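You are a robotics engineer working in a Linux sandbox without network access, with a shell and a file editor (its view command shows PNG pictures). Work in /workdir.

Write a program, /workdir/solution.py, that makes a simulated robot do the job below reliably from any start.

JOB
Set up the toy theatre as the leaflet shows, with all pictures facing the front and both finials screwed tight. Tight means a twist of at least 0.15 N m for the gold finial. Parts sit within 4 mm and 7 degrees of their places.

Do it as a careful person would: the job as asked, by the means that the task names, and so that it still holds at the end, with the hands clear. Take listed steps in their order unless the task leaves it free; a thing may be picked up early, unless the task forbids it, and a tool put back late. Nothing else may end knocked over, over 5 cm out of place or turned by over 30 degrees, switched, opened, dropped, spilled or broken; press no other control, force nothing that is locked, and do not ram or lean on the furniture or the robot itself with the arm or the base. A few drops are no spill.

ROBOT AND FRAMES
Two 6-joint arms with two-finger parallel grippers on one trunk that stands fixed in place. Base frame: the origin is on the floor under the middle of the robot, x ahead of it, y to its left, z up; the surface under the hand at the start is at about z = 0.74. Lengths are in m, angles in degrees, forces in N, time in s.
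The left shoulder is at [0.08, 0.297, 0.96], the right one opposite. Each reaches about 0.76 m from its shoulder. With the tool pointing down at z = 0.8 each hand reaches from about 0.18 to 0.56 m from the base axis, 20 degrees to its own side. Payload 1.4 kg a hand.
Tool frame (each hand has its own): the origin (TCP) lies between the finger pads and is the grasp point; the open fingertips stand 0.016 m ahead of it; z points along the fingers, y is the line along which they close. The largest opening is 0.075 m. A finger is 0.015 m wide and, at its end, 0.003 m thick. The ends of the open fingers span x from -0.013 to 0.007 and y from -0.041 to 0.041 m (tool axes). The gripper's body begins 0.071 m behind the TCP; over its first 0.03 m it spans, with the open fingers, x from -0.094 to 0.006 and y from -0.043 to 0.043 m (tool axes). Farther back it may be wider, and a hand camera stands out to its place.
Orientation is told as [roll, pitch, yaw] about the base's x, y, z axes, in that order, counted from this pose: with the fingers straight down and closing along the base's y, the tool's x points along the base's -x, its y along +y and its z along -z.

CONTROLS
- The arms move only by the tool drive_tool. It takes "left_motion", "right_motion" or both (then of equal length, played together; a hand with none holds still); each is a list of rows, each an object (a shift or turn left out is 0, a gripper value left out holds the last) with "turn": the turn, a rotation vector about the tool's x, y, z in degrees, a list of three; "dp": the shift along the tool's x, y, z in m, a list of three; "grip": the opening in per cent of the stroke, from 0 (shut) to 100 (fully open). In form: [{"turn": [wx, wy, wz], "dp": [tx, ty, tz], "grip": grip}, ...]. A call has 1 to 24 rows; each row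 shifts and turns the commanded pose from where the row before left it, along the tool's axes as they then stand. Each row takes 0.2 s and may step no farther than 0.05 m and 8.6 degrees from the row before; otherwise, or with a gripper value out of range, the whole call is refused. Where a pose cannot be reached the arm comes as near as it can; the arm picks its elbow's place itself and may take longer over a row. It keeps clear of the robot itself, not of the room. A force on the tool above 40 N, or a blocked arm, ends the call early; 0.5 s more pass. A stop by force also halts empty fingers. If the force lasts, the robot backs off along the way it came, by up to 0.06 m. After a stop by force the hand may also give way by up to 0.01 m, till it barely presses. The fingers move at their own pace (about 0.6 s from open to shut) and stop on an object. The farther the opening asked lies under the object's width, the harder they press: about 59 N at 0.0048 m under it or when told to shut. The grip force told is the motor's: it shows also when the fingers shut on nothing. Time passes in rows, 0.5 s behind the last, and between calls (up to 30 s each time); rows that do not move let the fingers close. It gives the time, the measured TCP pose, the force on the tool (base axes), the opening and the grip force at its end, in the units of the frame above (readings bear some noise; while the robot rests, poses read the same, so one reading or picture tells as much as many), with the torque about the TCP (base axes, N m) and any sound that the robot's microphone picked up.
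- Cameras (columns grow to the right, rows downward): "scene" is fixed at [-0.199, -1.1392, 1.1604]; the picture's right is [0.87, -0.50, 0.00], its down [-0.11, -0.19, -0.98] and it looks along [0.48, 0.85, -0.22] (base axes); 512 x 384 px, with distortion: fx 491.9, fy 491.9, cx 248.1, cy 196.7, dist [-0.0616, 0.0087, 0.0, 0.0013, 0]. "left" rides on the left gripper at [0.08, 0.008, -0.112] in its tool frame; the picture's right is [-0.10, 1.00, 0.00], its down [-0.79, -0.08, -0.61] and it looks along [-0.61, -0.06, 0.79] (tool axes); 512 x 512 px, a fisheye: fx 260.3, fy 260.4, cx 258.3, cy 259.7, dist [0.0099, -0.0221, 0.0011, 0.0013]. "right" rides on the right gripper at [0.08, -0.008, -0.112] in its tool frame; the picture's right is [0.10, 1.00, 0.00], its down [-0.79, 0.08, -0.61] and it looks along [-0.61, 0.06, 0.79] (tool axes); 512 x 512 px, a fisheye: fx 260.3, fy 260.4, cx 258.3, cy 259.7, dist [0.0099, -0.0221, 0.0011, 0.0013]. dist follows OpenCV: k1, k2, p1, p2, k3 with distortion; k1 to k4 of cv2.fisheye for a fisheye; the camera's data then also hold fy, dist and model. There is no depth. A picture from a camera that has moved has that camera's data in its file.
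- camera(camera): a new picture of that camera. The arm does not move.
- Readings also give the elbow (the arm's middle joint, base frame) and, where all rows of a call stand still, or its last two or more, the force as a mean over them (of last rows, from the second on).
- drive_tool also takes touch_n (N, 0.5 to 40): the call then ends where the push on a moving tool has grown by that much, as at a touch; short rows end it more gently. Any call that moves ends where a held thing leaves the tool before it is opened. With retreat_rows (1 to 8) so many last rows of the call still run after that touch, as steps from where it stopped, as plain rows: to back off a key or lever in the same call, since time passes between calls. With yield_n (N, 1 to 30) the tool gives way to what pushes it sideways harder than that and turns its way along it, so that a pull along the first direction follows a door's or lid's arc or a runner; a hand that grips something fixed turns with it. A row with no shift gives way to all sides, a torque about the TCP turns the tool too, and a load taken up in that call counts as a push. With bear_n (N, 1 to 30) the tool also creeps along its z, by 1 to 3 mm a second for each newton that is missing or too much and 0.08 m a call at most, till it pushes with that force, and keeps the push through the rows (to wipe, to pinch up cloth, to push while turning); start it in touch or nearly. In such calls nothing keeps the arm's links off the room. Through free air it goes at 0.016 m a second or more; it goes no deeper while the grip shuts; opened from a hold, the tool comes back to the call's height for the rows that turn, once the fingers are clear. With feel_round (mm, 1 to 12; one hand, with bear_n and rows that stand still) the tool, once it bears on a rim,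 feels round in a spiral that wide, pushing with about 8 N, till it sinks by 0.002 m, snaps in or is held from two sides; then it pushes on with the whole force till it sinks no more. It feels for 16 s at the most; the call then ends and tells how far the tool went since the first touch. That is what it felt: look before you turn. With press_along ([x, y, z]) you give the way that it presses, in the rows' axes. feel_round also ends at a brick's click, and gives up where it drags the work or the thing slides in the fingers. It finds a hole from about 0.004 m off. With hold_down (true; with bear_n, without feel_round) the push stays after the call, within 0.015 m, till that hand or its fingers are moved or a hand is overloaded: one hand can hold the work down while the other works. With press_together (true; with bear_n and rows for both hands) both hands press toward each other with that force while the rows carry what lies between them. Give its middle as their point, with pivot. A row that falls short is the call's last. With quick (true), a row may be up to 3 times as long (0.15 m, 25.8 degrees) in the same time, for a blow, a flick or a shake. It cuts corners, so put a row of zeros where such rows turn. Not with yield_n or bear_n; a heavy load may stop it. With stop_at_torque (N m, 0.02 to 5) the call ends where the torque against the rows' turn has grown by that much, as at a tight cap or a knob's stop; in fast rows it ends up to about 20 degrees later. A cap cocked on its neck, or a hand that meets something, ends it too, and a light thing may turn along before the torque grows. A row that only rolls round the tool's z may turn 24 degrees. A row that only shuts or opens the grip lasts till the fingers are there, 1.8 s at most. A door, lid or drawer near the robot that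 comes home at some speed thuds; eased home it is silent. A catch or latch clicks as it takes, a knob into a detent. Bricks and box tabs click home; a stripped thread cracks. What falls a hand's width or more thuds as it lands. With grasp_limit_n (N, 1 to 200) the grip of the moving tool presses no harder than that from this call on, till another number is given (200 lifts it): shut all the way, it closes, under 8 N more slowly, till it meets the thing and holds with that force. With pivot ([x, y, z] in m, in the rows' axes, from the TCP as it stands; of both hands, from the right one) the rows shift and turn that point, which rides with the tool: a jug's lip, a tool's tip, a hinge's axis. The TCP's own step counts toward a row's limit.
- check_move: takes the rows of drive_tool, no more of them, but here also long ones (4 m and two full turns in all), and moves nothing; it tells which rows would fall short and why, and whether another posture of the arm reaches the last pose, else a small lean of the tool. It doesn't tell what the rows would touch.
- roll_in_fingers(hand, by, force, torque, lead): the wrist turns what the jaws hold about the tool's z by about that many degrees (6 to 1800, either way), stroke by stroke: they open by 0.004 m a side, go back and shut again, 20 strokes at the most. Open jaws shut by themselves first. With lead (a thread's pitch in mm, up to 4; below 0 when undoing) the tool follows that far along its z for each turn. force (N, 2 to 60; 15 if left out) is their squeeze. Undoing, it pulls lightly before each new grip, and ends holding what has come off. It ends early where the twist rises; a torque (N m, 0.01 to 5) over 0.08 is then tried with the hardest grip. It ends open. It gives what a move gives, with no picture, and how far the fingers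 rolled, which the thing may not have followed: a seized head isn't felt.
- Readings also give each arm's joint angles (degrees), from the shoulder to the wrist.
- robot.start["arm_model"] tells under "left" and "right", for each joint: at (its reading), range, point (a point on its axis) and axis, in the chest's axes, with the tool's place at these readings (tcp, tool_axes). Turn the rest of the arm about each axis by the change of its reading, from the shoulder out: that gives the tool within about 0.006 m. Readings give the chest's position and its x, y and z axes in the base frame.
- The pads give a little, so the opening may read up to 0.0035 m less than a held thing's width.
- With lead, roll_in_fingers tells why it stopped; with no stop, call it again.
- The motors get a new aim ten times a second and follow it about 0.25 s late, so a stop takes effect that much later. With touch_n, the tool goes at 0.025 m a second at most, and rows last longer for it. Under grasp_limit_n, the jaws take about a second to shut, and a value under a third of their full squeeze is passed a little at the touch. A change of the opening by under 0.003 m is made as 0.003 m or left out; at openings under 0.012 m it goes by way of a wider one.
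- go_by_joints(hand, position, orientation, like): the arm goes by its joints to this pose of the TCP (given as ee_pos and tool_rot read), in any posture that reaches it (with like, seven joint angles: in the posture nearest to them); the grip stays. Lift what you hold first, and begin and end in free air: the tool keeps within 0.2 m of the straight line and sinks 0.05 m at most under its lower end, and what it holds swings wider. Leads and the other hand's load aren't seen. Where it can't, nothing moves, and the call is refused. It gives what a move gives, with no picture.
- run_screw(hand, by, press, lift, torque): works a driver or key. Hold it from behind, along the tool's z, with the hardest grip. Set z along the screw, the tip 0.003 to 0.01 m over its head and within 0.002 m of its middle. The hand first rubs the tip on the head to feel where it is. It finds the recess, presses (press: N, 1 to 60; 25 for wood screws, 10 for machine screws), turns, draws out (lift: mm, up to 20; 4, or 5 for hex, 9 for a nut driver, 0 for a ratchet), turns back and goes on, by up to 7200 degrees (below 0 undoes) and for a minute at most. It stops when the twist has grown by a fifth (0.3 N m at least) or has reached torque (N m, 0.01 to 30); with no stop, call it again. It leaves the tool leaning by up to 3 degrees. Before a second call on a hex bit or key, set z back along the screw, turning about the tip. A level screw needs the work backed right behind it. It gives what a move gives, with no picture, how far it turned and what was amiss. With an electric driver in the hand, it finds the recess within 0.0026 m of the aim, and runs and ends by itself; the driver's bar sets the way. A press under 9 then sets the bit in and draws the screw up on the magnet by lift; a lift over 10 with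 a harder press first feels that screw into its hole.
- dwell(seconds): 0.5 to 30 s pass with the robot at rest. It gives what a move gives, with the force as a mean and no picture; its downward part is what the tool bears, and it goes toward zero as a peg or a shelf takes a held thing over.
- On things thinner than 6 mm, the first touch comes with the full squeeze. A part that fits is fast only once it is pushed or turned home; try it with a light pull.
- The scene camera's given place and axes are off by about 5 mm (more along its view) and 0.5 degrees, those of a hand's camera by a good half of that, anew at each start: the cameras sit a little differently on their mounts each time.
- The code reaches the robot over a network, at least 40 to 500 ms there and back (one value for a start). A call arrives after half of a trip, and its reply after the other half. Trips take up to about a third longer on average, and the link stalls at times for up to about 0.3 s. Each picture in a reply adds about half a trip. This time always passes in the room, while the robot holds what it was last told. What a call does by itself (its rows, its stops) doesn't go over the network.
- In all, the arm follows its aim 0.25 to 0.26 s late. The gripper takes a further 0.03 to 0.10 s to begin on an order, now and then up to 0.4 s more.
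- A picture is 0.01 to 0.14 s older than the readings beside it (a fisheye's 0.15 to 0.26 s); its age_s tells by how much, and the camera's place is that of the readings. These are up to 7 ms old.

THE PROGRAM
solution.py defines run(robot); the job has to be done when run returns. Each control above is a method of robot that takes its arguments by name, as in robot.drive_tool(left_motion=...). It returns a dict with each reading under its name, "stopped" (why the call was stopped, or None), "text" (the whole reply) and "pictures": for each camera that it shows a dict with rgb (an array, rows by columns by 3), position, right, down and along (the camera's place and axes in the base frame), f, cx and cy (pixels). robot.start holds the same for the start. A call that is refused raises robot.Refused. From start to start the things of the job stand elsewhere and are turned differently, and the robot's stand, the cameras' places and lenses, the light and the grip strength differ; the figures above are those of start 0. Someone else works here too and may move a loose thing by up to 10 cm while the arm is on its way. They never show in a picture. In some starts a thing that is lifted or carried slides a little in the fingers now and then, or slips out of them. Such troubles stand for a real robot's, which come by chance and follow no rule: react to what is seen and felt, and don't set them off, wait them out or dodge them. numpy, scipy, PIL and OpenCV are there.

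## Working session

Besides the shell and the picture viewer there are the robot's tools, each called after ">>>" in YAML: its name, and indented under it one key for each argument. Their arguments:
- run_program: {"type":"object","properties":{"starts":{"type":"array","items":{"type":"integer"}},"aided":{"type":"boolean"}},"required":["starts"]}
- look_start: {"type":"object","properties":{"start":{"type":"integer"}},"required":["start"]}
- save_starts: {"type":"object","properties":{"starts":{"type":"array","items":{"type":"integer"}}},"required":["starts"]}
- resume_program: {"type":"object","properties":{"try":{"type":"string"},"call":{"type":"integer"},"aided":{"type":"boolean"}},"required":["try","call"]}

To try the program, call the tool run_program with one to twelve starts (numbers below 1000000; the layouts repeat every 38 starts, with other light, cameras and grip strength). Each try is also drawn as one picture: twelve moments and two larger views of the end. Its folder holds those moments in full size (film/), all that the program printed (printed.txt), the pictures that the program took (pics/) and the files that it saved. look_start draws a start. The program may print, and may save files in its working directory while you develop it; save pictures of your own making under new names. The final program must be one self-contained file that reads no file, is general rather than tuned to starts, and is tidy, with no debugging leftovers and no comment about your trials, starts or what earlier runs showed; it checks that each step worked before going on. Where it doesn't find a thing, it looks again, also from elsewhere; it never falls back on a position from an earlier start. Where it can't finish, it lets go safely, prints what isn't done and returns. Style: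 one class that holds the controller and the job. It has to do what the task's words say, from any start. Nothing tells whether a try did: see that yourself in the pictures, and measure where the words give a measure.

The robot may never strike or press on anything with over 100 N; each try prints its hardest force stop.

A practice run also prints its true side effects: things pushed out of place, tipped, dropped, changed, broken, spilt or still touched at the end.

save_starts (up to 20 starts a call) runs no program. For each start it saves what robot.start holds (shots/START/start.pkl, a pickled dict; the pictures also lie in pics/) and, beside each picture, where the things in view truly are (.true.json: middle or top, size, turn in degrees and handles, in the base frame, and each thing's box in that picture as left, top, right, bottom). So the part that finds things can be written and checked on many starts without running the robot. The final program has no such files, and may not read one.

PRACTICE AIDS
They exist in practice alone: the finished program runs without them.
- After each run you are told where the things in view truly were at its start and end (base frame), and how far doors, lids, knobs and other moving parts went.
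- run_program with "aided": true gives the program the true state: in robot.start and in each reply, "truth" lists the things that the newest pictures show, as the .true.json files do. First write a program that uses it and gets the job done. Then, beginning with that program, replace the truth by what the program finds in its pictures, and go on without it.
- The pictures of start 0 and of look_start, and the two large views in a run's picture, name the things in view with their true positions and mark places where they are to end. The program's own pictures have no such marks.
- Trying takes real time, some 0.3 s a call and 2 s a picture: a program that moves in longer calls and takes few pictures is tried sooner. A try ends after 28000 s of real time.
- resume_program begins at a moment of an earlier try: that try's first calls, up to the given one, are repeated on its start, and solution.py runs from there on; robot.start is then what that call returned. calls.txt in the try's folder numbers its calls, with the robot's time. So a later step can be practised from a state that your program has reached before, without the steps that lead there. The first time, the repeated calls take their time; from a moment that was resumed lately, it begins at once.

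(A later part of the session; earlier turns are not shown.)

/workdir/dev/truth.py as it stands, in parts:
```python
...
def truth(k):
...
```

```bash
cd /workdir && cat dev/see.py
```

```text
import time
from types import SimpleNamespace as Thing

import cv2
import numpy as np
from scipy import ndimage
from scipy.sparse.csgraph import dijkstra
from scipy.spatial import cKDTree
from scipy.spatial.distance import cdist
from scipy.spatial.transform import Rotation

MM, DEG = 1e-3, np.pi / 180
X, Y, Z = np.eye(3)
TOOL_DOWN = np.diag([-1.0, 1, -1])
TABLE_HEIGHT = 0.74


# ---------------------------------------------------------------- poses

def spin(vectors):
    """The rotation matrices of rotation vectors."""
    vectors = np.asarray(vectors, float)
    if vectors.ndim == 1:
        return cv2.Rodrigues(vectors)[0]
    return Rotation.from_rotvec(vectors.reshape(-1, 3)).as_matrix().reshape(*vectors.shape, 3)


def spin_of(matrices):
    return Rotation.from_matrix(matrices.reshape(-1, 3, 3)).as_rotvec().reshape(matrices.shape[:-1])


def pose(place=(0, 0, 0), axes=np.eye(3)):
    result = np.zeros((*np.broadcast_shapes(np.shape(place)[:-1], axes.shape[:-2]), 4, 4))
    result[..., :3, :3], result[..., :3, 3], result[..., 3, 3] = axes, place, 1
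    return result


def inverse(poses):
    axes = np.swapaxes(poses[..., :3, :3], -1, -2)
    return pose(-(axes @ poses[..., :3, 3:])[..., 0], axes)


def apply(poses, points):
    shift = poses[..., :3, 3] if poses.ndim == 2 else poses[..., None, :3, 3]
    return np.asarray(points, float) @ np.swapaxes(poses[..., :3, :3], -1, -2) + shift


def nudge(poses, twists):
    """The poses shifted and turned in their own axes."""
    return poses @ pose(twists[..., :3], spin(twists[..., 3:]))


def twist_to(poses, goals):
    steps = inverse(poses) @ goals
    return np.concatenate([steps[..., :3, 3], spin_of(steps[..., :3, :3])], -1)


def turned(vectors):
    return pose(axes=spin(vectors))


def shifted(poses, shifts):
    return pose(poses[..., :3, 3] + shifts, poses[..., :3, :3])


def length(vectors):
    return np.linalg.norm(vectors, axis=-1)


def unit(vectors):
    return vectors / (length(vectors)[..., None] + 1e-12)


def spread(shift, turn):
    """A pose's uncertainty from standard deviations in mm and degrees."""
    return np.diag(np.r_[np.ones(3) * shift * MM, np.ones(3) * turn * DEG])


# ---------------------------------------------------------------- solids

PAINTS = {  # as they look where the board is an even grey of 135
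    'unknown': (128, 128, 128), 'table': (185, 160, 126), 'board': (135, 135, 135), 'wood': (197, 147, 103),
    'rack': (91, 64, 38), 'hole': (19, 10, 5), 'ply': (165, 138, 100), 'hand': (36, 33, 31), 'red': (140, 38, 39),
    'gold': (153, 120, 48), 'steel': (120, 118, 115), 'green': (56, 72, 25), 'purple': (43, 27, 59),
    'orange': (120, 61, 9), 'pine': (18, 47, 22), 'teal': (19, 67, 61), 'bark': (39, 18, 7), 'rock': (61, 56, 50),
    'wall': (107, 101, 92), 'dusk': (87, 64, 63), 'night': (35, 36, 72),
}
PAINT = {name: index for index, name in enumerate(PAINTS)}


def triangulate(outline):
    """Index triples that cover a simple polygon."""
    def turn(a, b, c):
        return (b[0] - a[0]) * (c[..., 1] - a[1]) - (b[1] - a[1]) * (c[..., 0] - a[0])
    left = list(range(len(outline)))
    if cv2.contourArea(outline.astype(np.float32), True) < 0:
        left.reverse()
    triples = []
    while len(left) > 2:
        for k in range(len(left)):
            ear = [left[k - 2], left[k - 1], left[k]]
            a, b, c = outline[ear]
            rest = outline[[i for i in left if i not in ear]].reshape(-1, 2)
            if turn(a, b, c) > 0 and not ((turn(a, b, rest) >= 0) & (turn(b, c, rest) >= 0)
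                                          & (turn(c, a, rest) >= 0)).any():
                break
        triples.append(ear)
        left.remove(ear[1])
    return triples


def loft(first, second, paint, caps=None, outline=None, exact=True):
    """A solid between two rings of points (mm); its edges are measured in pictures only if exact."""
    first, second = np.array(first, float) * MM, np.array(second, float) * MM
    count = len(first)
    fan = triangulate(outline) if outline is not None else [(0, k, k + 1) for k in range(1, count - 1)]
    after = np.roll(np.arange(count), -1)
    faces = np.concatenate([first[np.array(fan)], second[np.array(fan)],
                            np.stack([first, first[after], second[after]], 1),
                            np.stack([first, second[after], second], 1)])
    caps = caps or (paint, paint)
    paints = np.repeat([PAINT[caps[0]], PAINT[caps[1]], PAINT[paint]], [len(fan), len(fan), 2 * count])
    edges = np.concatenate([np.stack(pair, 1) for pair in
                            ((first, first[after]), (second, second[after]), (first, second))])
    return faces, paints, edges if exact else edges[:0]


def prism(outline, axis, low, high, paint, caps=None, exact=True):
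    outline = np.array(outline, float).reshape(-1, 2)
    return loft(np.insert(outline, axis, low, 1), np.insert(outline, axis, high, 1), paint, caps, outline, exact)


def box(xs, ys, zs, paint, top=None, exact=True):
    return prism([(xs[0], ys[0]), (xs[1], ys[0]), (xs[1], ys[1]), (xs[0], ys[1])], 2, *zs, paint,
                 (paint, top or paint), exact)


def ring(radius, z, middle=(0, 0), sides=16):
    angles = np.arange(sides) * 2 * np.pi / sides
    return np.c_[middle[0] + radius * np.cos(angles), middle[1] + radius * np.sin(angles), np.full(sides, z)]


def thin_out(points, pitch):
    """Indices that keep one point in each cell of a grid."""
    return np.sort(np.unique(np.round(points / pitch) @ np.pi ** np.arange(points.shape[1]), return_index=True)[1])


def shape(*solids, pitch=2.5 * MM):
    """Joins solids into a model: faces, points with directions along the edges, and points all over its skin."""
    faces, paints, edges = (np.concatenate(each) for each in zip(*solids))
    counts = np.maximum(1, np.round(length(edges[:, 1] - edges[:, 0]) / pitch)).astype(int)
    share = np.concatenate([(np.arange(n) + 0.5) / n for n in counts] + [[]])[:, None]
    edges = np.repeat(edges, counts, 0)
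    points = edges[:, 0] * (1 - share) + edges[:, 1] * share
    areas = length(np.cross(faces[:, 1] - faces[:, 0], faces[:, 2] - faces[:, 0])) / 2
    corners = np.repeat(faces, np.ceil(areas / (1.5 * MM) ** 2).astype(int) * (areas < 0.02), 0)
    mixes = np.random.default_rng(0).dirichlet((1, 1, 1), len(corners))
    skin = np.r_[faces.reshape(-1, 3), points, np.einsum('ni,nij->nj', mixes, corners)]
    middle = (skin.min(0) + skin.max(0)) / 2
    return Thing(faces=faces, paints=paints, points=points, runs=unit(edges[:, 1] - edges[:, 0]),
                 skin=skin[thin_out(skin, 2.5 * MM)], middle=middle, radius=length(skin - middle).max())


def cast(origin, rays, faces):
    """The nearest face (-1: none) and its distance along each ray."""
    corners = faces - origin
    walls = np.cross(corners, np.roll(corners, -1, 1))
    volume = np.sum(corners[:, 0] * walls[:, 1], 1)
    walls = (walls * np.sign(volume)[:, None, None]).astype(np.float32)
    nearest, depth = np.full(len(rays), -1), np.full(len(rays), 9.0)
    for start in range(0, len(rays), 2000):
        some = rays[start:start + 2000].astype(np.float32)
        inside = (some @ walls[:, 0].T > 0) & (some @ walls[:, 1].T >= 0) & (some @ walls[:, 2].T >= 0)
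        ray, face = np.divmod(np.flatnonzero(inside), len(faces))
        far = np.abs(volume[face]) / np.sum(some[ray] * walls[face].sum(1), 1)
        order = np.argsort(-far)
        nearest[start + ray[order]], depth[start + ray[order]] = face[order], far[order]
    return nearest, depth


# ---------------------------------------------------------------- frames and pictures

def frame(name, parent, place, model=None):
    """A node of the scene: its pose in its parent's axes, and what it looks like."""
    return Thing(name=name, parent=parent, pose=place, model=model)


def world(node):
    return node.pose if node.parent is None else world(node.parent) @ node.pose


def attach(node, parent):
    node.parent, node.pose = parent, inverse(world(parent)) @ world(node)


def frozen(node):
    return frame(node.name, None, world(node), node.model)


def spread_about(node, shift, turn, pivot=None):
    """A node's uncertainty along and about the axes of a pose; if none is given, upright ones in its middle."""
    local = inverse(world(node)) @ (pose(apply(world(node), node.model.middle)) if pivot is None else pivot)
    axes = local[:3, :3]
    return np.block([[axes, np.cross(local[:3, 3], axes.T).T], [0 * axes, axes]]) @ spread(shift, turn)


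def tone(rgb):
    """Two hues that shading doesn't change, and the brightness."""
    red, green, blue = np.moveaxis(np.log(np.maximum(rgb, 0) + 12.0), -1, 0)
    return np.stack([red - green, blue - green, 0.2 * (red + green + blue)], -1)


TONES = tone(np.array(list(PAINTS.values()), float))


def make_view(picture, eye, blinds=()):
    """A picture taken from the frame 'eye', with its colours balanced on the grey of the board."""
    view = Thing(eye=eye, blinds=list(blinds), rgb=cv2.GaussianBlur(picture['rgb'].astype(np.float32), (0, 0), 0.6),
                 focal=np.array([picture['f'], picture['fy']]), centre=np.array([picture['cx'], picture['cy']]),
                 lens=np.r_[picture['dist'][3::-1], 1.0])
    spots = np.mgrid[0.2:0.72:0.015, -0.5:0.5:0.015, TABLE_HEIGHT:1].reshape(3, -1).T
    pixels = project(view, spots)
    colours = sample(view.rgb, pixels[None])[0][in_picture(view, pixels, 20)]
    greys = colours[(colours.max(1) < 1.22 * colours.min(1)) & (colours.min(1) > 70)]
    if len(greys) > 40:
        view.rgb *= 135 / np.median(greys, 0)
    return view


def to_pixels(view, points):
    """Pixels of points given in the camera's axes (fisheye)."""
    radius = np.hypot(points[..., 0], points[..., 1]) + 1e-12
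    angle = np.arctan2(radius, points[..., 2])
    return points[..., :2] * (angle * np.polyval(view.lens, angle ** 2) / radius)[..., None] * view.focal + view.centre


def project(view, points):
    return to_pixels(view, apply(inverse(world(view.eye)), points))


def to_rays(view, pixels):
    """World directions of pixels."""
    flat = (pixels - view.centre) / view.focal
    radius = np.linalg.norm(flat, axis=-1, keepdims=True)
    angle = radius
    for _ in range(6):
        angle = radius / np.polyval(view.lens, np.minimum(angle, 1.4) ** 2)
    return np.concatenate([unit(flat) * np.sin(angle), np.cos(angle)], -1) @ world(view.eye)[:3, :3].T


def in_picture(view, pixels, margin=4):
    return ((pixels > margin) & (pixels < np.array(view.rgb.shape[1::-1]) - 1 - margin)).all(-1) & (
        np.linalg.norm(pixels - view.centre, axis=-1) < 1.08 * view.focal[0] - margin)


def sample(image, pixels):
    pixels = pixels.astype(np.float32)
    return cv2.remap(image, pixels[..., 0], pixels[..., 1], cv2.INTER_CUBIC, borderMode=cv2.BORDER_REPLICATE)


def look_along(view, pixels, nodes):
    """What the model shows at these pixels: the index of the node (-1: none), the paint and the distance."""
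    origin, rays = world(view.eye)[:3, 3], to_rays(view, pixels)
    owners, paints, depths = np.full(len(rays), -1), np.full(len(rays), PAINT['unknown']), np.full(len(rays), 9.0)
    for index, node in enumerate(nodes + view.blinds):
        place = world(node)
        middle = apply(place, node.model.middle) - origin
        some = np.flatnonzero(middle @ middle - np.maximum(rays @ middle, 0) ** 2 < node.model.radius ** 2)
        if len(some):
            face, depth = cast(origin, rays[some], apply(place, node.model.faces))
            nearer = depth < depths[some]
            some = some[nearer]
            owners[some], paints[some], depths[some] = index, node.model.paints[face[nearer]], depth[nearer]
    return owners, paints, depths


def outlines(view, nodes, wanted):
    """The visible points of the wanted nodes' edges at which two different paints meet."""
    found = []
    for node in wanted:
        points = apply(inverse(world(view.eye)) @ world(node), node.model.points)
        runs = node.model.runs @ (inverse(world(view.eye)) @ world(node))[:3, :3].T
        pixels = to_pixels(view, points)
        along = to_pixels(view, points + MM * runs) - pixels
        keep = np.flatnonzero(in_picture(view, pixels) & (np.linalg.norm(along, axis=1) > 0.12))
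        found.append((np.full(len(keep), [n is node for n in nodes].index(True)), node.model.points[keep],
                      pixels[keep], unit(along[keep, ::-1] * (1, -1)), np.linalg.norm(points[keep], axis=1)))
    owner, points, pixels, normals, depth = (np.concatenate(each) for each in zip(*found))
    owners, paints, depths = (each.reshape(2, -1) for each in
                              look_along(view, np.r_[pixels - 0.6 * normals, pixels + 0.6 * normals], nodes))
    own = (owners == owner) & (np.abs(depths - depth) < 0.006 + 0.03 * depth)
    hidden = (depths < depth - 0.003) & ~own
    keep = np.flatnonzero(own.any(0) & ~hidden.any(0) & (paints[0] != paints[1]))
    keep = keep[thin_out(np.c_[pixels[keep] / 2.5, paints[:, keep].T], 1)]
    return Thing(view=view, owner=owner[keep], points=points[keep], pixels=pixels[keep], normals=normals[keep],
                 paints=paints[:, keep], nodes=nodes)


def find_steps(marks, reach, most=5):
    """Searches the picture across each outline point for steps in colour like the expected one."""
    offsets = np.arange(-reach - 2, reach + 2.1, 0.5)
    lines = marks.pixels[:, None] + offsets[:, None] * marks.normals[:, None]
    along = marks.normals[:, None, ::-1] * (1, -1)
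    colours = sum(sample(marks.view.rgb, lines + side * along) for side in (-1, 0, 1)) / 3
    light = np.maximum(colours, 0) ** 1.5
    slope = light[:, 4:-2] - light[:, 2:-4]
    slope = np.linalg.norm(slope - 0.6 * slope.mean(-1, keepdims=True), axis=-1)
    before, here, after = slope[:, :-2], slope[:, 1:-1], slope[:, 2:]
    peak = (here > before) & (here >= after)
    places = offsets[4:-4] + 0.25 * peak * (after - before) / (2 * here - before - after + 1e-9)
    tones = tone(colours)
    seen = tones[:, 7:-1] - tones[:, 1:-7]
    expected = (TONES[marks.paints[1]] - TONES[marks.paints[0]])[:, None]
    shaded = expected + np.clip(seen - expected, -0.2, 0.2) * Z
    size = np.linalg.norm(seen, axis=-1)
    alike = np.clip(np.sum(unit(seen) * unit(shaded), -1), 0, 1) ** 2
    alike[(marks.paints == PAINT['unknown']).any(0)] = 0.5
    enough = np.clip(0.3 * np.linalg.norm(expected, axis=-1), 0.08, 0.3)
    merit = peak * alike * size ** 2 / (size ** 2 + enough ** 2) * in_picture(marks.view, lines[:, 4:-4], 1)
    best = np.argsort(-merit, 1)[:, :most]
    return np.take_along_axis(places, best, 1), np.take_along_axis(merit, best, 1)


def offsets_of(all_marks):
    """How far across its edge each outline point now lies from where it was marked (pixels)."""
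    result = []
    for marks in all_marks:
        back = inverse(world(marks.view.eye))
        poses = np.array([back @ world(node) for node in marks.nodes])[marks.owner]
        points = np.einsum('nij,nj->ni', poses[:, :3, :3], marks.points) + poses[:, :3, 3]
        result.append(np.sum((to_pixels(marks.view, points) - marks.pixels) * marks.normals, 1))
    return np.concatenate(result)


def fit(views, nodes, wanted, free, rounds=3):
    """Moves the free frames, given as (node, uncertainty), till the wanted nodes' outlines lie on the pictures' edges.

    Returns for each wanted node the number of its outline points and the share of them that was found."""
    starts = [node.pose for node, _ in free]
    ends = np.cumsum([doubt.shape[1] for _, doubt in free])

    def place(values):
        for (node, doubt), start, some in zip(free, starts, np.split(values, ends[:-1])):
            node.pose = nudge(start, doubt @ some)

    values, unity = np.zeros(ends[-1]), np.eye(ends[-1])
    chance = np.random.default_rng(0)
    covariance = unity
    for round_ in range(rounds):
        all_marks = [outlines(view, nodes, wanted) for view in views]
        owner = np.concatenate([marks.owner for marks in all_marks])
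        found = np.zeros(len(owner), bool)
        if len(owner) == 0:
            break
        slopes = []
        for step in unity:
            place(values + 0.01 * step)
            slopes.append(offsets_of(all_marks) / 0.01)
        slopes = np.array(slopes).T
        doubt = np.linalg.norm(slopes, axis=1) * 0.25 ** round_
        reach = int(np.clip(2.5 * np.percentile(doubt, 85), 3, 45))
        steps, merits = (np.concatenate(each) for each in zip(*(find_steps(marks, reach) for marks in all_marks
                                                                if len(marks.owner))))

        def settle(change, widths):
            for width in widths:
                misses = steps - (slopes @ change)[:, None]
                weights = merits * np.exp(-0.5 * (misses / width) ** 2)
                total = weights.sum(1)
                trust = total / (total + 0.1) * np.minimum(1, total + 0.3) / (2 * width) ** 2
                normal = slopes.T @ (trust[:, None] * slopes) + unity
                pull = slopes.T @ (trust * np.sum(weights * misses, 1) / (total + 1e-9))
                change = change + np.linalg.solve(normal, pull - values - change)
            return weights.max(1).sum() - np.sum((values + change) ** 2), change, normal, misses

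        tries = [(0 * values, reach / 2), (0 * values, 1.5)]
        if round_ == 0 and reach > 4:
            guesses = chance.normal(size=(1500, len(values)))
            some = chance.permutation(len(steps))[:300]
            misses = steps[some] - (guesses @ slopes[some].T)[..., None]
            worth = np.max(merits[some] * np.exp(-0.5 * (misses / (reach / 8 + 1)) ** 2), -1).sum(1)
            tries += [(guess, reach / 8 + 1) for guess in guesses[np.argsort(-worth)[:10]]]
        _, change, normal, misses = max((settle(guess, np.geomspace(width, 0.8, 12)) for guess, width in tries),
                                        key=lambda each: each[0])
        values, covariance = values + change, np.linalg.inv(normal)
        place(values)
        found = ((np.abs(misses) < 1.2) & (merits > 0.15)).any(1)
    by_view = np.split(found, np.cumsum([len(marks.owner) for marks in all_marks])[:-1])
    mine = {node.name: owner == [n is node for n in nodes].index(True) for node in wanted}
    return Thing(count={name: int(own.sum()) for name, own in mine.items()},
                 share={name: float(found[own].sum() / max(1, own.sum())) for name, own in mine.items()},
                 by_view=[(len(some), some.sum() / max(1, len(some))) for some in by_view],
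                 covariance=covariance, values=values)
```

```bash
cd /workdir && cat tmp/m14.py && cat tmp/m16.py && cat tmp/p1.py && cat tmp/lg.sh
```

```text
RESUME='025_start8/state_398.pkl'
def sweep(d,h,a0,a1,height,step=8,**kw):
    n=int(abs(a1-a0)/step)+1
    places=shifted(d.T,height*Z)@turned(-np.linspace(a0,a1,n+1)[1:,None]*DEG*Z)@d.G
    joints=joints_for(h,places)[0]; pace=np.clip(np.diff(np.r_[h.joints[None],joints],axis=0)/(0.15*DEG),-1,1)
    aims=to_links(h,joints+pace*JOINT_LAGS).tool
    r=d.drive(h,np.r_[aims,aims[-1:],aims[-1:]],**kw)
    say(f'#{d.robot.n} sweep',a0,a1,r,'J6',round(h.joints[5]/DEG,1),'lag',(to_joints(h,h.aim)[0]-h.joints)/DEG,'F',h.force,'T',np.array2string(h.torque,precision=2),'err',(h.tool.pose[:3,3]-places[-1][:3,3])*1e3,'w',h.opening)
    return r
def dev_main(d):
    p=d.P['right finial']; h=d.right; hands=[h,d.left]
    G=inverse(d.T)@h.tool.pose; yaw=np.arctan2(G[1,0],G[0,0]); d.G=pose(20*MM*Z,spin((yaw+np.pi+208*DEG)*Z)@TOOL_DOWN)
    attach(p,d.stage); h.held=None; d.set_opening(h,0.036); height=5.5*MM
    for k in range(12):
        sweep(d,h,208,0,height)
        p.pose=inverse(world(d.stage))@shifted(d.T,height*Z)
        if k%2==0: d.watch(p,hands)
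        d.checkpoint(f'k{k}')
        d.call('drive_tool',right_motion=[{'grip':0}],grasp_limit_n=15); say('grip',d.robot.calls[-1][3]['right_grip_force'],h.opening,h.torque*100)
        stop=sweep(d,h,0,208,height,stop_at_torque=0.12)
        if stop: d.checkpoint('stop'); break
        height=max(0,height-0.58*MM)
        d.set_opening(h,0.036)
    d.watch(p,hands)
Dev.target=lambda s,part: s.T if hasattr(s,'T') else TheatreBuilder.target(s,part)
RESUME='028_start8/state_512.pkl'
def dev_main(d):
    h=d.right; d.set_opening(h,0.036); d.call('drive_tool',right_motion=[{'dp':[0,0,-0.02]}]*2)
import sys,pickle,time,glob,os; sys.path.insert(0,'/workdir/dev')
from job import *
from dbg import *
from truth import truth
class R: pass
def setup(k,pull=0):
    r=R(); r.start=pickle.load(open(f'/workdir/shots/{k}/start.pkl','rb')); d=TheatreBuilder(r); S=truth(k)['S']
    d.board.pose=pose(S+(0,-0.374,0))@turned(pull/748*Z)@pose((0,0.374,0))
    L=pickle.load(open(f'/workdir/tmp/lay{k}.pkl','rb'))
    for p in d.parts:
        if p.name in L: p.parent,p.pose=d.board,L[p.name]
        elif p.homes: p.parent,p.pose=d.board,p.homes[0]
    return d,S
def show(d,p,holds):
    G=world(d.stage)@p.place
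    return ' > '.join(f'{h.hand.name[0]}{h.width*1e3:.0f}' for h in holds)+(f' s{np.degrees(np.arccos(-(G@holds[-1].pose)[2,2].clip(-1,1))):.0f}' if holds else '')
if __name__=='__main__':
  for k in map(int,sys.argv[2:]):
    d,S=setup(k,float(sys.argv[1])); s=f'{k:2d} {S[:2]}'; t=time.time()
    for p in d.parts[:10]:
        c,holds=d.plan(p); s+=f' | {p.name[:5]} {c:.1f} '+show(d,p,holds)
        p.parent,p.pose=d.stage,p.place
    print(s,f'{time.time()-t:.0f}s',flush=True)
#!/bin/bash
# lg.sh RUN [from-pattern] [to] : compact log (A=1 keeps align lines whole)
sed -n "/${2:-checkpoint}/,${3:-\$}p" /workdir/runs/$1/log.txt | grep -v '^  File\|^  *[~^][~^]*$\|^    [a-z]' | grep -v '> reach\|< reach\|> grasp\|< grasp\|> plan' | sed 's/-> None //; s/  */ /g; s/\[ /[/g' | if [ -n "$A" ]; then cat; else grep -v 'align ok'; fi | cut -c1-${W:-230}
```

```bash
cd /workdir && cat dev/truth.py && python - <<'E'
import sys; sys.path.insert(0,'dev')
from truth import truth
import numpy as np
t=truth(8); print(t.keys())
for k,v in t.items(): print(k, v if not isinstance(v,np.ndarray) else v.round(3))
E
cat tmp/s4.py; ls runs | tail -40
```

```text
import json,glob,numpy as np
def truth(k):
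    T={};F=[]
    for f in glob.glob(f'/workdir/shots/{k%38}/pics/*.true.json'):
        for t in json.load(open(f))['things']:
            T.setdefault(t['name'],t)
            if t['name']=='gold finial' and t['centre'] not in F: F.append(t['centre'])
    b=T['tower cutout']['centre']; T['S']=np.array([round(b[0]+.03,2),round(b[1]+.285,2),0.764]); T['F']=F
    return T
dict_keys(['flower bank cutout', 'creature cutout', 'oak tree cutout', 'pine tree cutout', 'tower cutout', 'mountain cutout', 'night sky cutout', 'left curtain post', 'right curtain post', 'theatre arch', 'gold finial', 'theatre parts board', 'theatre stage', 'S', 'F'])
flower bank cutout {'name': 'flower bank cutout', 'centre': [0.333, 0.17, 0.765], 'size': [0.14, 0.004, 0.037], 'yaw': -90.0, 'tilt': 0, 'foot_top_z': [0.746, 0.783], 'box': [163, 204, 187, 226]}
creature cutout {'name': 'creature cutout', 'centre': [0.387, 0.169, 0.796], 'size': [0.093, 0.004, 0.099], 'yaw': -90.0, 'tilt': 0, 'foot_top_z': [0.746, 0.846], 'box': [184, 178, 203, 218]}
oak tree cutout {'name': 'oak tree cutout', 'centre': [0.443, 0.22, 0.804], 'size': [0.069, 0.004, 0.115], 'yaw': -90.0, 'tilt': 0, 'foot_top_z': [0.746, 0.861], 'box': [197, 168, 210, 209]}
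pine tree cutout {'name': 'pine tree cutout', 'centre': [0.443, 0.12, 0.8], 'size': [0.045, 0.004, 0.107], 'yaw': -90.0, 'tilt': 0, 'foot_top_z': [0.746, 0.853], 'box': [217, 178, 227, 217]}
tower cutout {'name': 'tower cutout', 'centre': [0.44, -0.365, 0.81], 'size': [0.054, 0.004, 0.127], 'yaw': -90.0, 'tilt': 0, 'foot_top_z': [0.746, 0.873], 'box': [359, 221, 387, 296]}
mountain cutout {'name': 'mountain cutout', 'centre': [0.501, 0.17, 0.791], 'size': [0.18, 0.004, 0.09], 'yaw': -90.0, 'tilt': 0, 'foot_top_z': [0.746, 0.836], 'box': [214, 180, 252, 216]}
night sky cutout {'name': 'night sky cutout', 'centre': [0.559, 0.17, 0.815], 'size': [0.184, 0.004, 0.138], 'yaw': -90.0, 'tilt': 0, 'foot_top_z': [0.746, 0.884], 'box': [231, 154, 271, 213]}
left curtain post {'name': 'left curtain post', 'centre': [0.545, -0.323, 0.829], 'size': [0.042, 0.016, 0.165], 'yaw': -90.0, 'tilt': 0, 'foot_top_z': [0.746, 0.911], 'box': [383, 182, 409, 268]}
right curtain post {'name': 'right curtain post', 'centre': [0.391, -0.354, 0.754], 'size': [0.042, 0.016, 0.165], 'yaw': -2.0, 'tilt': 90, 'foot_top_z': [0.746, 0.762], 'box': [314, 273, 394, 321]}
theatre arch {'name': 'theatre arch', 'centre': [0.445, -0.25, 0.774], 'size': [0.228, 0.024, 0.049], 'yaw': -180.0, 'tilt': 0, 'foot_top_z': [0.75, 0.799], 'box': [272, 241, 369, 280]}
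gold finial {'name': 'gold finial', 'centre': [0.35, -0.315, 0.759], 'size': [0.024, 0.024, 0.026], 'yaw': -90.0, 'tilt': 0, 'foot_top_z': [0.746, 0.772], 'box': [303, 282, 318, 300]}
theatre parts board {'name': 'theatre parts board', 'centre': [0.445, -0.08, 0.752], 'size': [0.76, 0.3, 0.024], 'yaw': -90.0, 'tilt': 0, 'foot_top_z': [0.74, 0.764], 'box': [157, 196, 478, 356]}
theatre stage {'name': 'theatre stage', 'centre': [0.47, -0.08, 0.755], 'size': [0.228, 0.168, 0.018], 'yaw': -90.0, 'tilt': 0, 'foot_top_z': [0.746, 0.764], 'box': [220, 215, 346, 266]}
S [ 0.47  -0.08   0.764]
F [[0.35, -0.315, 0.759], [0.339, -0.41, 0.759]]
import sys,pickle,time,glob; sys.path.insert(0,'/workdir/dev')
from job import *
import job
from dbg import *
from truth import truth
W=[]
def w2(views,nodes,part,place,*a):
    r=weigh(views,nodes,part,place,*a); W.append((part,r)); return r
import find; job.weigh=find.weigh=w2
for f in sys.argv[1:]:
    k=int(f.split('start')[1].split('/')[0]); st=pickle.load(open(f,'rb')); T=truth(k)
    d=TheatreBuilder.__new__(TheatreBuilder); vars(d).update(st); d.parts=make_parts(); d.board.model=board_model(); d.stage.model=stage_model()
    for p in d.parts[:7]: p.parent,p.pose=d.board,p.homes[0]
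    t=time.time(); W.clear(); miss=d.locate(d.parts[7:],d.views); s=f'{k} {time.time()-t:.0f}s '
    for p,tn in zip(d.parts[7:],('left curtain post','right curtain post','theatre arch',None,None)):
        tc=[np.array(T[tn]['centre'])-T['S']] if tn in T else [np.array(c)-T['S'] for c in T['F']] if tn is None else [np.zeros(3)]
        def dist(P): return min(length(apply(P,p.model.middle)-x) for x in tc)*1e3
        al=[(r[0],dist(inverse(d.board.pose)@r[1])) for q,r in W if q is p.model]
        good=max([a for a,b in al if b<5]+[0]); bad=max([a for a,b in al if b>=12]+[0])
        s+=f'| {p.name} '+(f'd={dist(p.pose):.0f}' if p.parent is not None else 'MISSING')+f' {good:.2f}/{bad:.2f} '
    print(s,flush=True)
    pickle.dump({p.name:p.pose for p in d.parts if p.parent is not None},open(f'/workdir/tmp/lay{k%38}.pkl','wb'))
009_start0
010_start0
011_start2
012_start12
012_start15
012_start17
012_start19
012_start25
012_start29
012_start33
012_start36
012_start37
012_start4
012_start5
012_start7
013_start7
014_start45
014_start7
015_start11
015_start15
016_start11
016_start15
017_start11
018_start11
018_start15
018_start23
018_start8
019_start11
019_start23
019_start8
020_start8
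021_start8
022_start8
023_start8
024_start8
025_start8
026_start8
027_start8
028_start8
029_start8
```

View /workdir/start0/pics/000_scene.png

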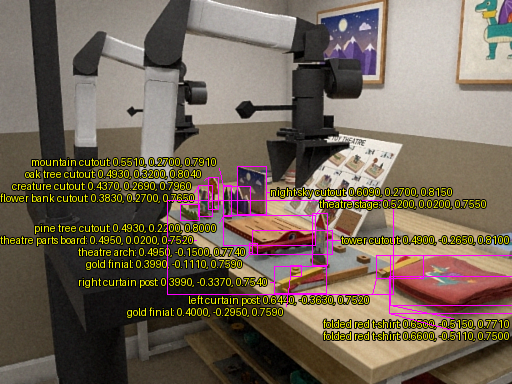

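```bash
cd /workdir && python - <<'E'
import sys; sys.path.insert(0,'dev')
from truth import truth
import numpy as np
for k in range(38):
    t=truth(k); S=t['S']
    def f(n):
        if n not in t: return '   ?'
        v=t[n]; c=(np.array(v['centre'])-S)*1e3
        return f"({c[0]:4.0f},{c[1]:4.0f},{c[2]:3.0f}) y{v['yaw']:4.0f} t{v['tilt']:3.0f}"
    o=[(n,np.round((np.array(v['centre'])-S)*1e3).astype(int).tolist(),np.round(np.array(v['size'])*1e3).astype(int).tolist()) for n,v in t.items() if isinstance(v,dict) and not any(s in n for s in('cutout','post','theatre','finial'))]
    print(f'{k:2d}',S[:2],'L',f('left curtain post'),'R',f('right curtain post'),'A',f('theatre arch'),'F',[tuple(np.round((np.array(c)-S)[:2]*1e3).astype(int).tolist()) for c in t['F']],o)
E
```

```text
 0 [0.52 0.02] L ( 124,-383,-12) y  99 t 90 R (-121,-357,-10) y 103 t 90 A ( -25,-170, 10) y-180 t  0 F [(-121, -131), (-120, -315)] [('folded red t-shirt', [130, -535, 7], [189, 229, 21])]
 1 [0.47 0.02] L (-161, -86,-10) y-154 t 90 R (-177,-351,-10) y  38 t 90 A ( -25,-170, 10) y-180 t  0 F [(-105, -247), (-120, -315)] []
 2 [0.52 0.02] L (-128,-106,-10) y-130 t 90 R (  46,-356,-10) y  61 t 90 A ( -25,-170, 10) y-180 t  0 F [(-120, -235), (-120, -315)] [('folded red t-shirt', [130, -535, 7], [189, 229, 21])]
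 3 [ 0.47 -0.03] L (-149, -44,-10) y   0 t 90 R (-123,-410,-12) y-134 t 87 A ( -25,-170, 10) y-180 t  0 F [(-120, -235), (-120, -315)] [('folded red t-shirt', [130, -534, 7], [189, 229, 21])]
 4 [ 0.52 -0.08] L ( 127,-341, -8) y 174 t 90 R (  95,-260,-10) y -66 t 90 A (-184,   7, -4) y  74 t 40 F [(-147, -181), (-133, -297)] []
 5 [ 0.52 -0.08] L ( 133,-313,-12) y-160 t 87 R ( -33,-420, -3) y -67 t 90 A (-176,-124, -4) y -92 t 21 F [(-120, -235), (-120, -315)] []
 6 [ 0.47 -0.13] L ( 110, -35,-10) y  -2 t 90 R ( -99,-358,-10) y 100 t 90 A ( -25,-170, 10) y 180 t  0 F [(-120, -235), (-120, -315)] [('folded red t-shirt', [130, -535, 7], [189, 229, 21])]
 7 [0.37 0.02] L (  75,-243, 65) y -91 t  0 R (  50,-250, 14) y  73 t 81 A ( -25,-170, 10) y-180 t  0 F [(-103, -229), (-118, -282)] []
 8 [ 0.47 -0.08] L (  75,-243, 65) y -90 t  0 R ( -79,-274,-10) y  -2 t 90 A ( -25,-170, 10) y-180 t  0 F [(-120, -235), (-131, -330)] []
 9 [0.47 0.02] L (  74,-243, 65) y -93 t  0 R (  50,-291,-10) y 120 t 90 A ( -25,-170, 10) y-180 t  0 F [(-120, -235), (-120, -315)] [('folded red t-shirt', [130, -534, 7], [189, 229, 21])]
10 [0.47 0.02] L (  75,-243, 65) y -90 t  0 R (-135,-372, -8) y-110 t 87 A (-169, -57, -3) y  72 t 35 F [(-120, -235), (-128, -294)] []
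11 [ 0.42 -0.03] L ( 161,-208,-16) y 170 t 90 R (  65,-359,-10) y  85 t 90 A ( -25,-170, 10) y-180 t  0 F [(-102, -210), (-92, -270)] [('folded red t-shirt', [130, -534, 7], [189, 229, 21])]
12 [0.52 0.02] L (  75,-243, 65) y -90 t  0 R ( -20,-361,  3) y 103 t 95 A ( -25,-170, 10) y-180 t  0 F [(-120, -235), (-120, -315)] [('folded red t-shirt', [130, -534, 7], [189, 229, 21])]
13 [0.52 0.02] L ( 127,-305,-10) y  42 t 90 R (-171,-321,-10) y -12 t 90 A ( -25,-170, 10) y 180 t  0 F [(-126, -222), (-120, -315)] [('folded red t-shirt', [130, -535, 7], [189, 229, 21])]
14 [ 0.47 -0.03] L (  75,-243, 65) y -90 t  0 R (-166,-283,-10) y  57 t 90 A ( -25,-170, 10) y 180 t  0 F [(-105, -241), (-96, -285)] []
15 [ 0.47 -0.03] L (-167,-123,-10) y -61 t 90 R (  -4,-372,  6) y-138 t 90 A ( -25,-170, 10) y 180 t  0 F [(-120, -235), (-106, -313)] []
16 [0.52 0.07] L (-167, -69,-10) y 133 t 90 R (  42,-359,-10) y  82 t 90 A ( -25,-170, 10) y 180 t  0 F [(-84, -217), (-102, -292)] [('folded red t-shirt', [130, -535, 7], [189, 229, 21])]
17 [ 0.47 -0.08] L (-159, -92,-10) y 137 t 90 R ( 185,-356,-13) y -96 t 93 A ( -25,-170, 10) y-180 t  0 F [(-120, -235), (-129, -324)] []
18 [0.52 0.07] L (  75,-243, 65) y -90 t  0 R ( 111,-334,-10) y 152 t 90 A ( -25,-170, 10) y 180 t  0 F [(-120, -235), (-117, -302)] []
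19 [ 0.52 -0.08] L (  96,-421, -5) y  69 t 82 R (  52,-279, -7) y -14 t 84 A ( -25,-170, 10) y-180 t  0 F [(-139, -221), (-153, -310)] []
20 [ 0.52 -0.08] L ( 126,-339,-10) y 171 t 92 R (-131,-379,-10) y  39 t 90 A ( -25,-170, 10) y-180 t  0 F [(-120, -235), (-120, -315)] []
21 [0.52 0.02] L ( 132,-394,-16) y 111 t 90 R ( -91,-364,-10) y 164 t 90 A ( -25,-170, 10) y-180 t  0 F [(-120, -235), (-120, -315)] [('folded red t-shirt', [130, -534, 7], [189, 229, 21])]
22 [ 0.52 -0.08] L (  75,-243, 65) y -90 t  0 R (-165,-319,-10) y  36 t 90 A ( -25,-170, 10) y 180 t  0 F [(-120, -235), (-120, -315)] []
23 [ 0.37 -0.03] L (  75,-243, 65) y -90 t  0 R ( 130,-299,-10) y-119 t 90 A ( -25,-170, 10) y-180 t  0 F [(-120, -235), (-116, -324)] []
24 [ 0.42 -0.13] L (  75,-243, 65) y -90 t  0 R (-161,-355,-10) y  -5 t 90 A ( -25,-170, 10) y 180 t  0 F [(-133, -245), (-120, -315)] [('folded red t-shirt', [130, -535, 7], [189, 229, 21])]
25 [ 0.47 -0.03] L (-168,-161, -9) y -23 t 94 R (-163,-381,-10) y -36 t 94 A ( -25,-170, 10) y 180 t  0 F [(-120, -235), (-114, -302)] []
26 [ 0.42 -0.08] L ( 142,-305,-13) y 178 t 90 R (  85,-356, -9) y -10 t 89 A ( -25,-170, 10) y 180 t  0 F [(-120, -235), (-127, -327)] [('folded red t-shirt', [130, -535, 7], [189, 229, 21])]
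27 [ 0.47 -0.03] L ( 139,-372,-10) y 113 t 90 R ( -47,-345,-10) y 105 t 90 A ( -25,-170, 10) y-180 t  0 F [(-120, -235), (-107, -286)] [('folded red t-shirt', [130, -534, 7], [189, 229, 21])]
28 [0.42 0.02] L ( 140,-320,-11) y-140 t 87 R (-110,-368,-10) y 137 t 90 A ( -25,-170, 10) y-180 t  0 F [(-120, -235), (-115, -287)] []
29 [ 0.42 -0.08] L ( 141,  34,-13) y -13 t 88 R (  64,-306, -6) y -76 t 85 A ( -25,-170, 10) y 180 t  0 F [(-102, -213), (-120, -315)] []
30 [ 0.47 -0.13] L (  75,-243, 65) y -90 t  0 R ( 125,-351,-10) y 149 t 90 A (-140, -30, -3) y-113 t 35 F [(-105, -212), (-116, -286)] [('folded red t-shirt', [130, -534, 7], [189, 229, 21])]
31 [ 0.47 -0.03] L ( 129,-353,-10) y 125 t 94 R (-160,-318,-10) y   7 t 90 A ( -25,-170, 10) y-180 t  0 F [(-118, -220), (-120, -315)] []
32 [ 0.37 -0.03] L (-159,-105,-10) y  -1 t 90 R (  74,-348,-10) y -90 t 90 A ( -25,-170, 10) y-180 t  0 F [(-120, -235), (-120, -315)] []
33 [0.42 0.02] L ( 146,-307,-11) y-114 t 87 R (  89,-258,  6) y-100 t 80 A ( -25,-170, 10) y-180 t  0 F [(-120, -235), (-120, -315)] [('folded red t-shirt', [130, -535, 7], [189, 229, 21])]
34 [0.47 0.02] L (-160, -56,-10) y-136 t 90 R (-133,-370,-10) y-142 t 90 A (-173,-192, -4) y -84 t 21 F [(-120, -171), (-112, -275)] []
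35 [ 0.47 -0.08] L (  75,-243, 65) y -90 t  0 R ( -94,-448,-16) y-103 t 90 A ( -25,-170, 10) y-180 t  0 F [(-120, -235), (-120, -315)] [('folded red t-shirt', [130, -534, 7], [189, 229, 21])]
36 [0.57 0.02] L (  75,-243, 65) y -90 t  0 R (-198,-373,-13) y 170 t 90 A (-156,   7, -3) y -82 t 35 F [(-120, -235), (-120, -315)] []
37 [ 0.47 -0.03] L ( -37, -51, 21) y 117 t 90 R ( 116,-259, -5) y 131 t 95 A ( -25,-170, 10) y-180 t  0 F [(-111, -245), (-111, -333)] [('folded red t-shirt', [130, -534, 7], [189, 229, 21])]
```

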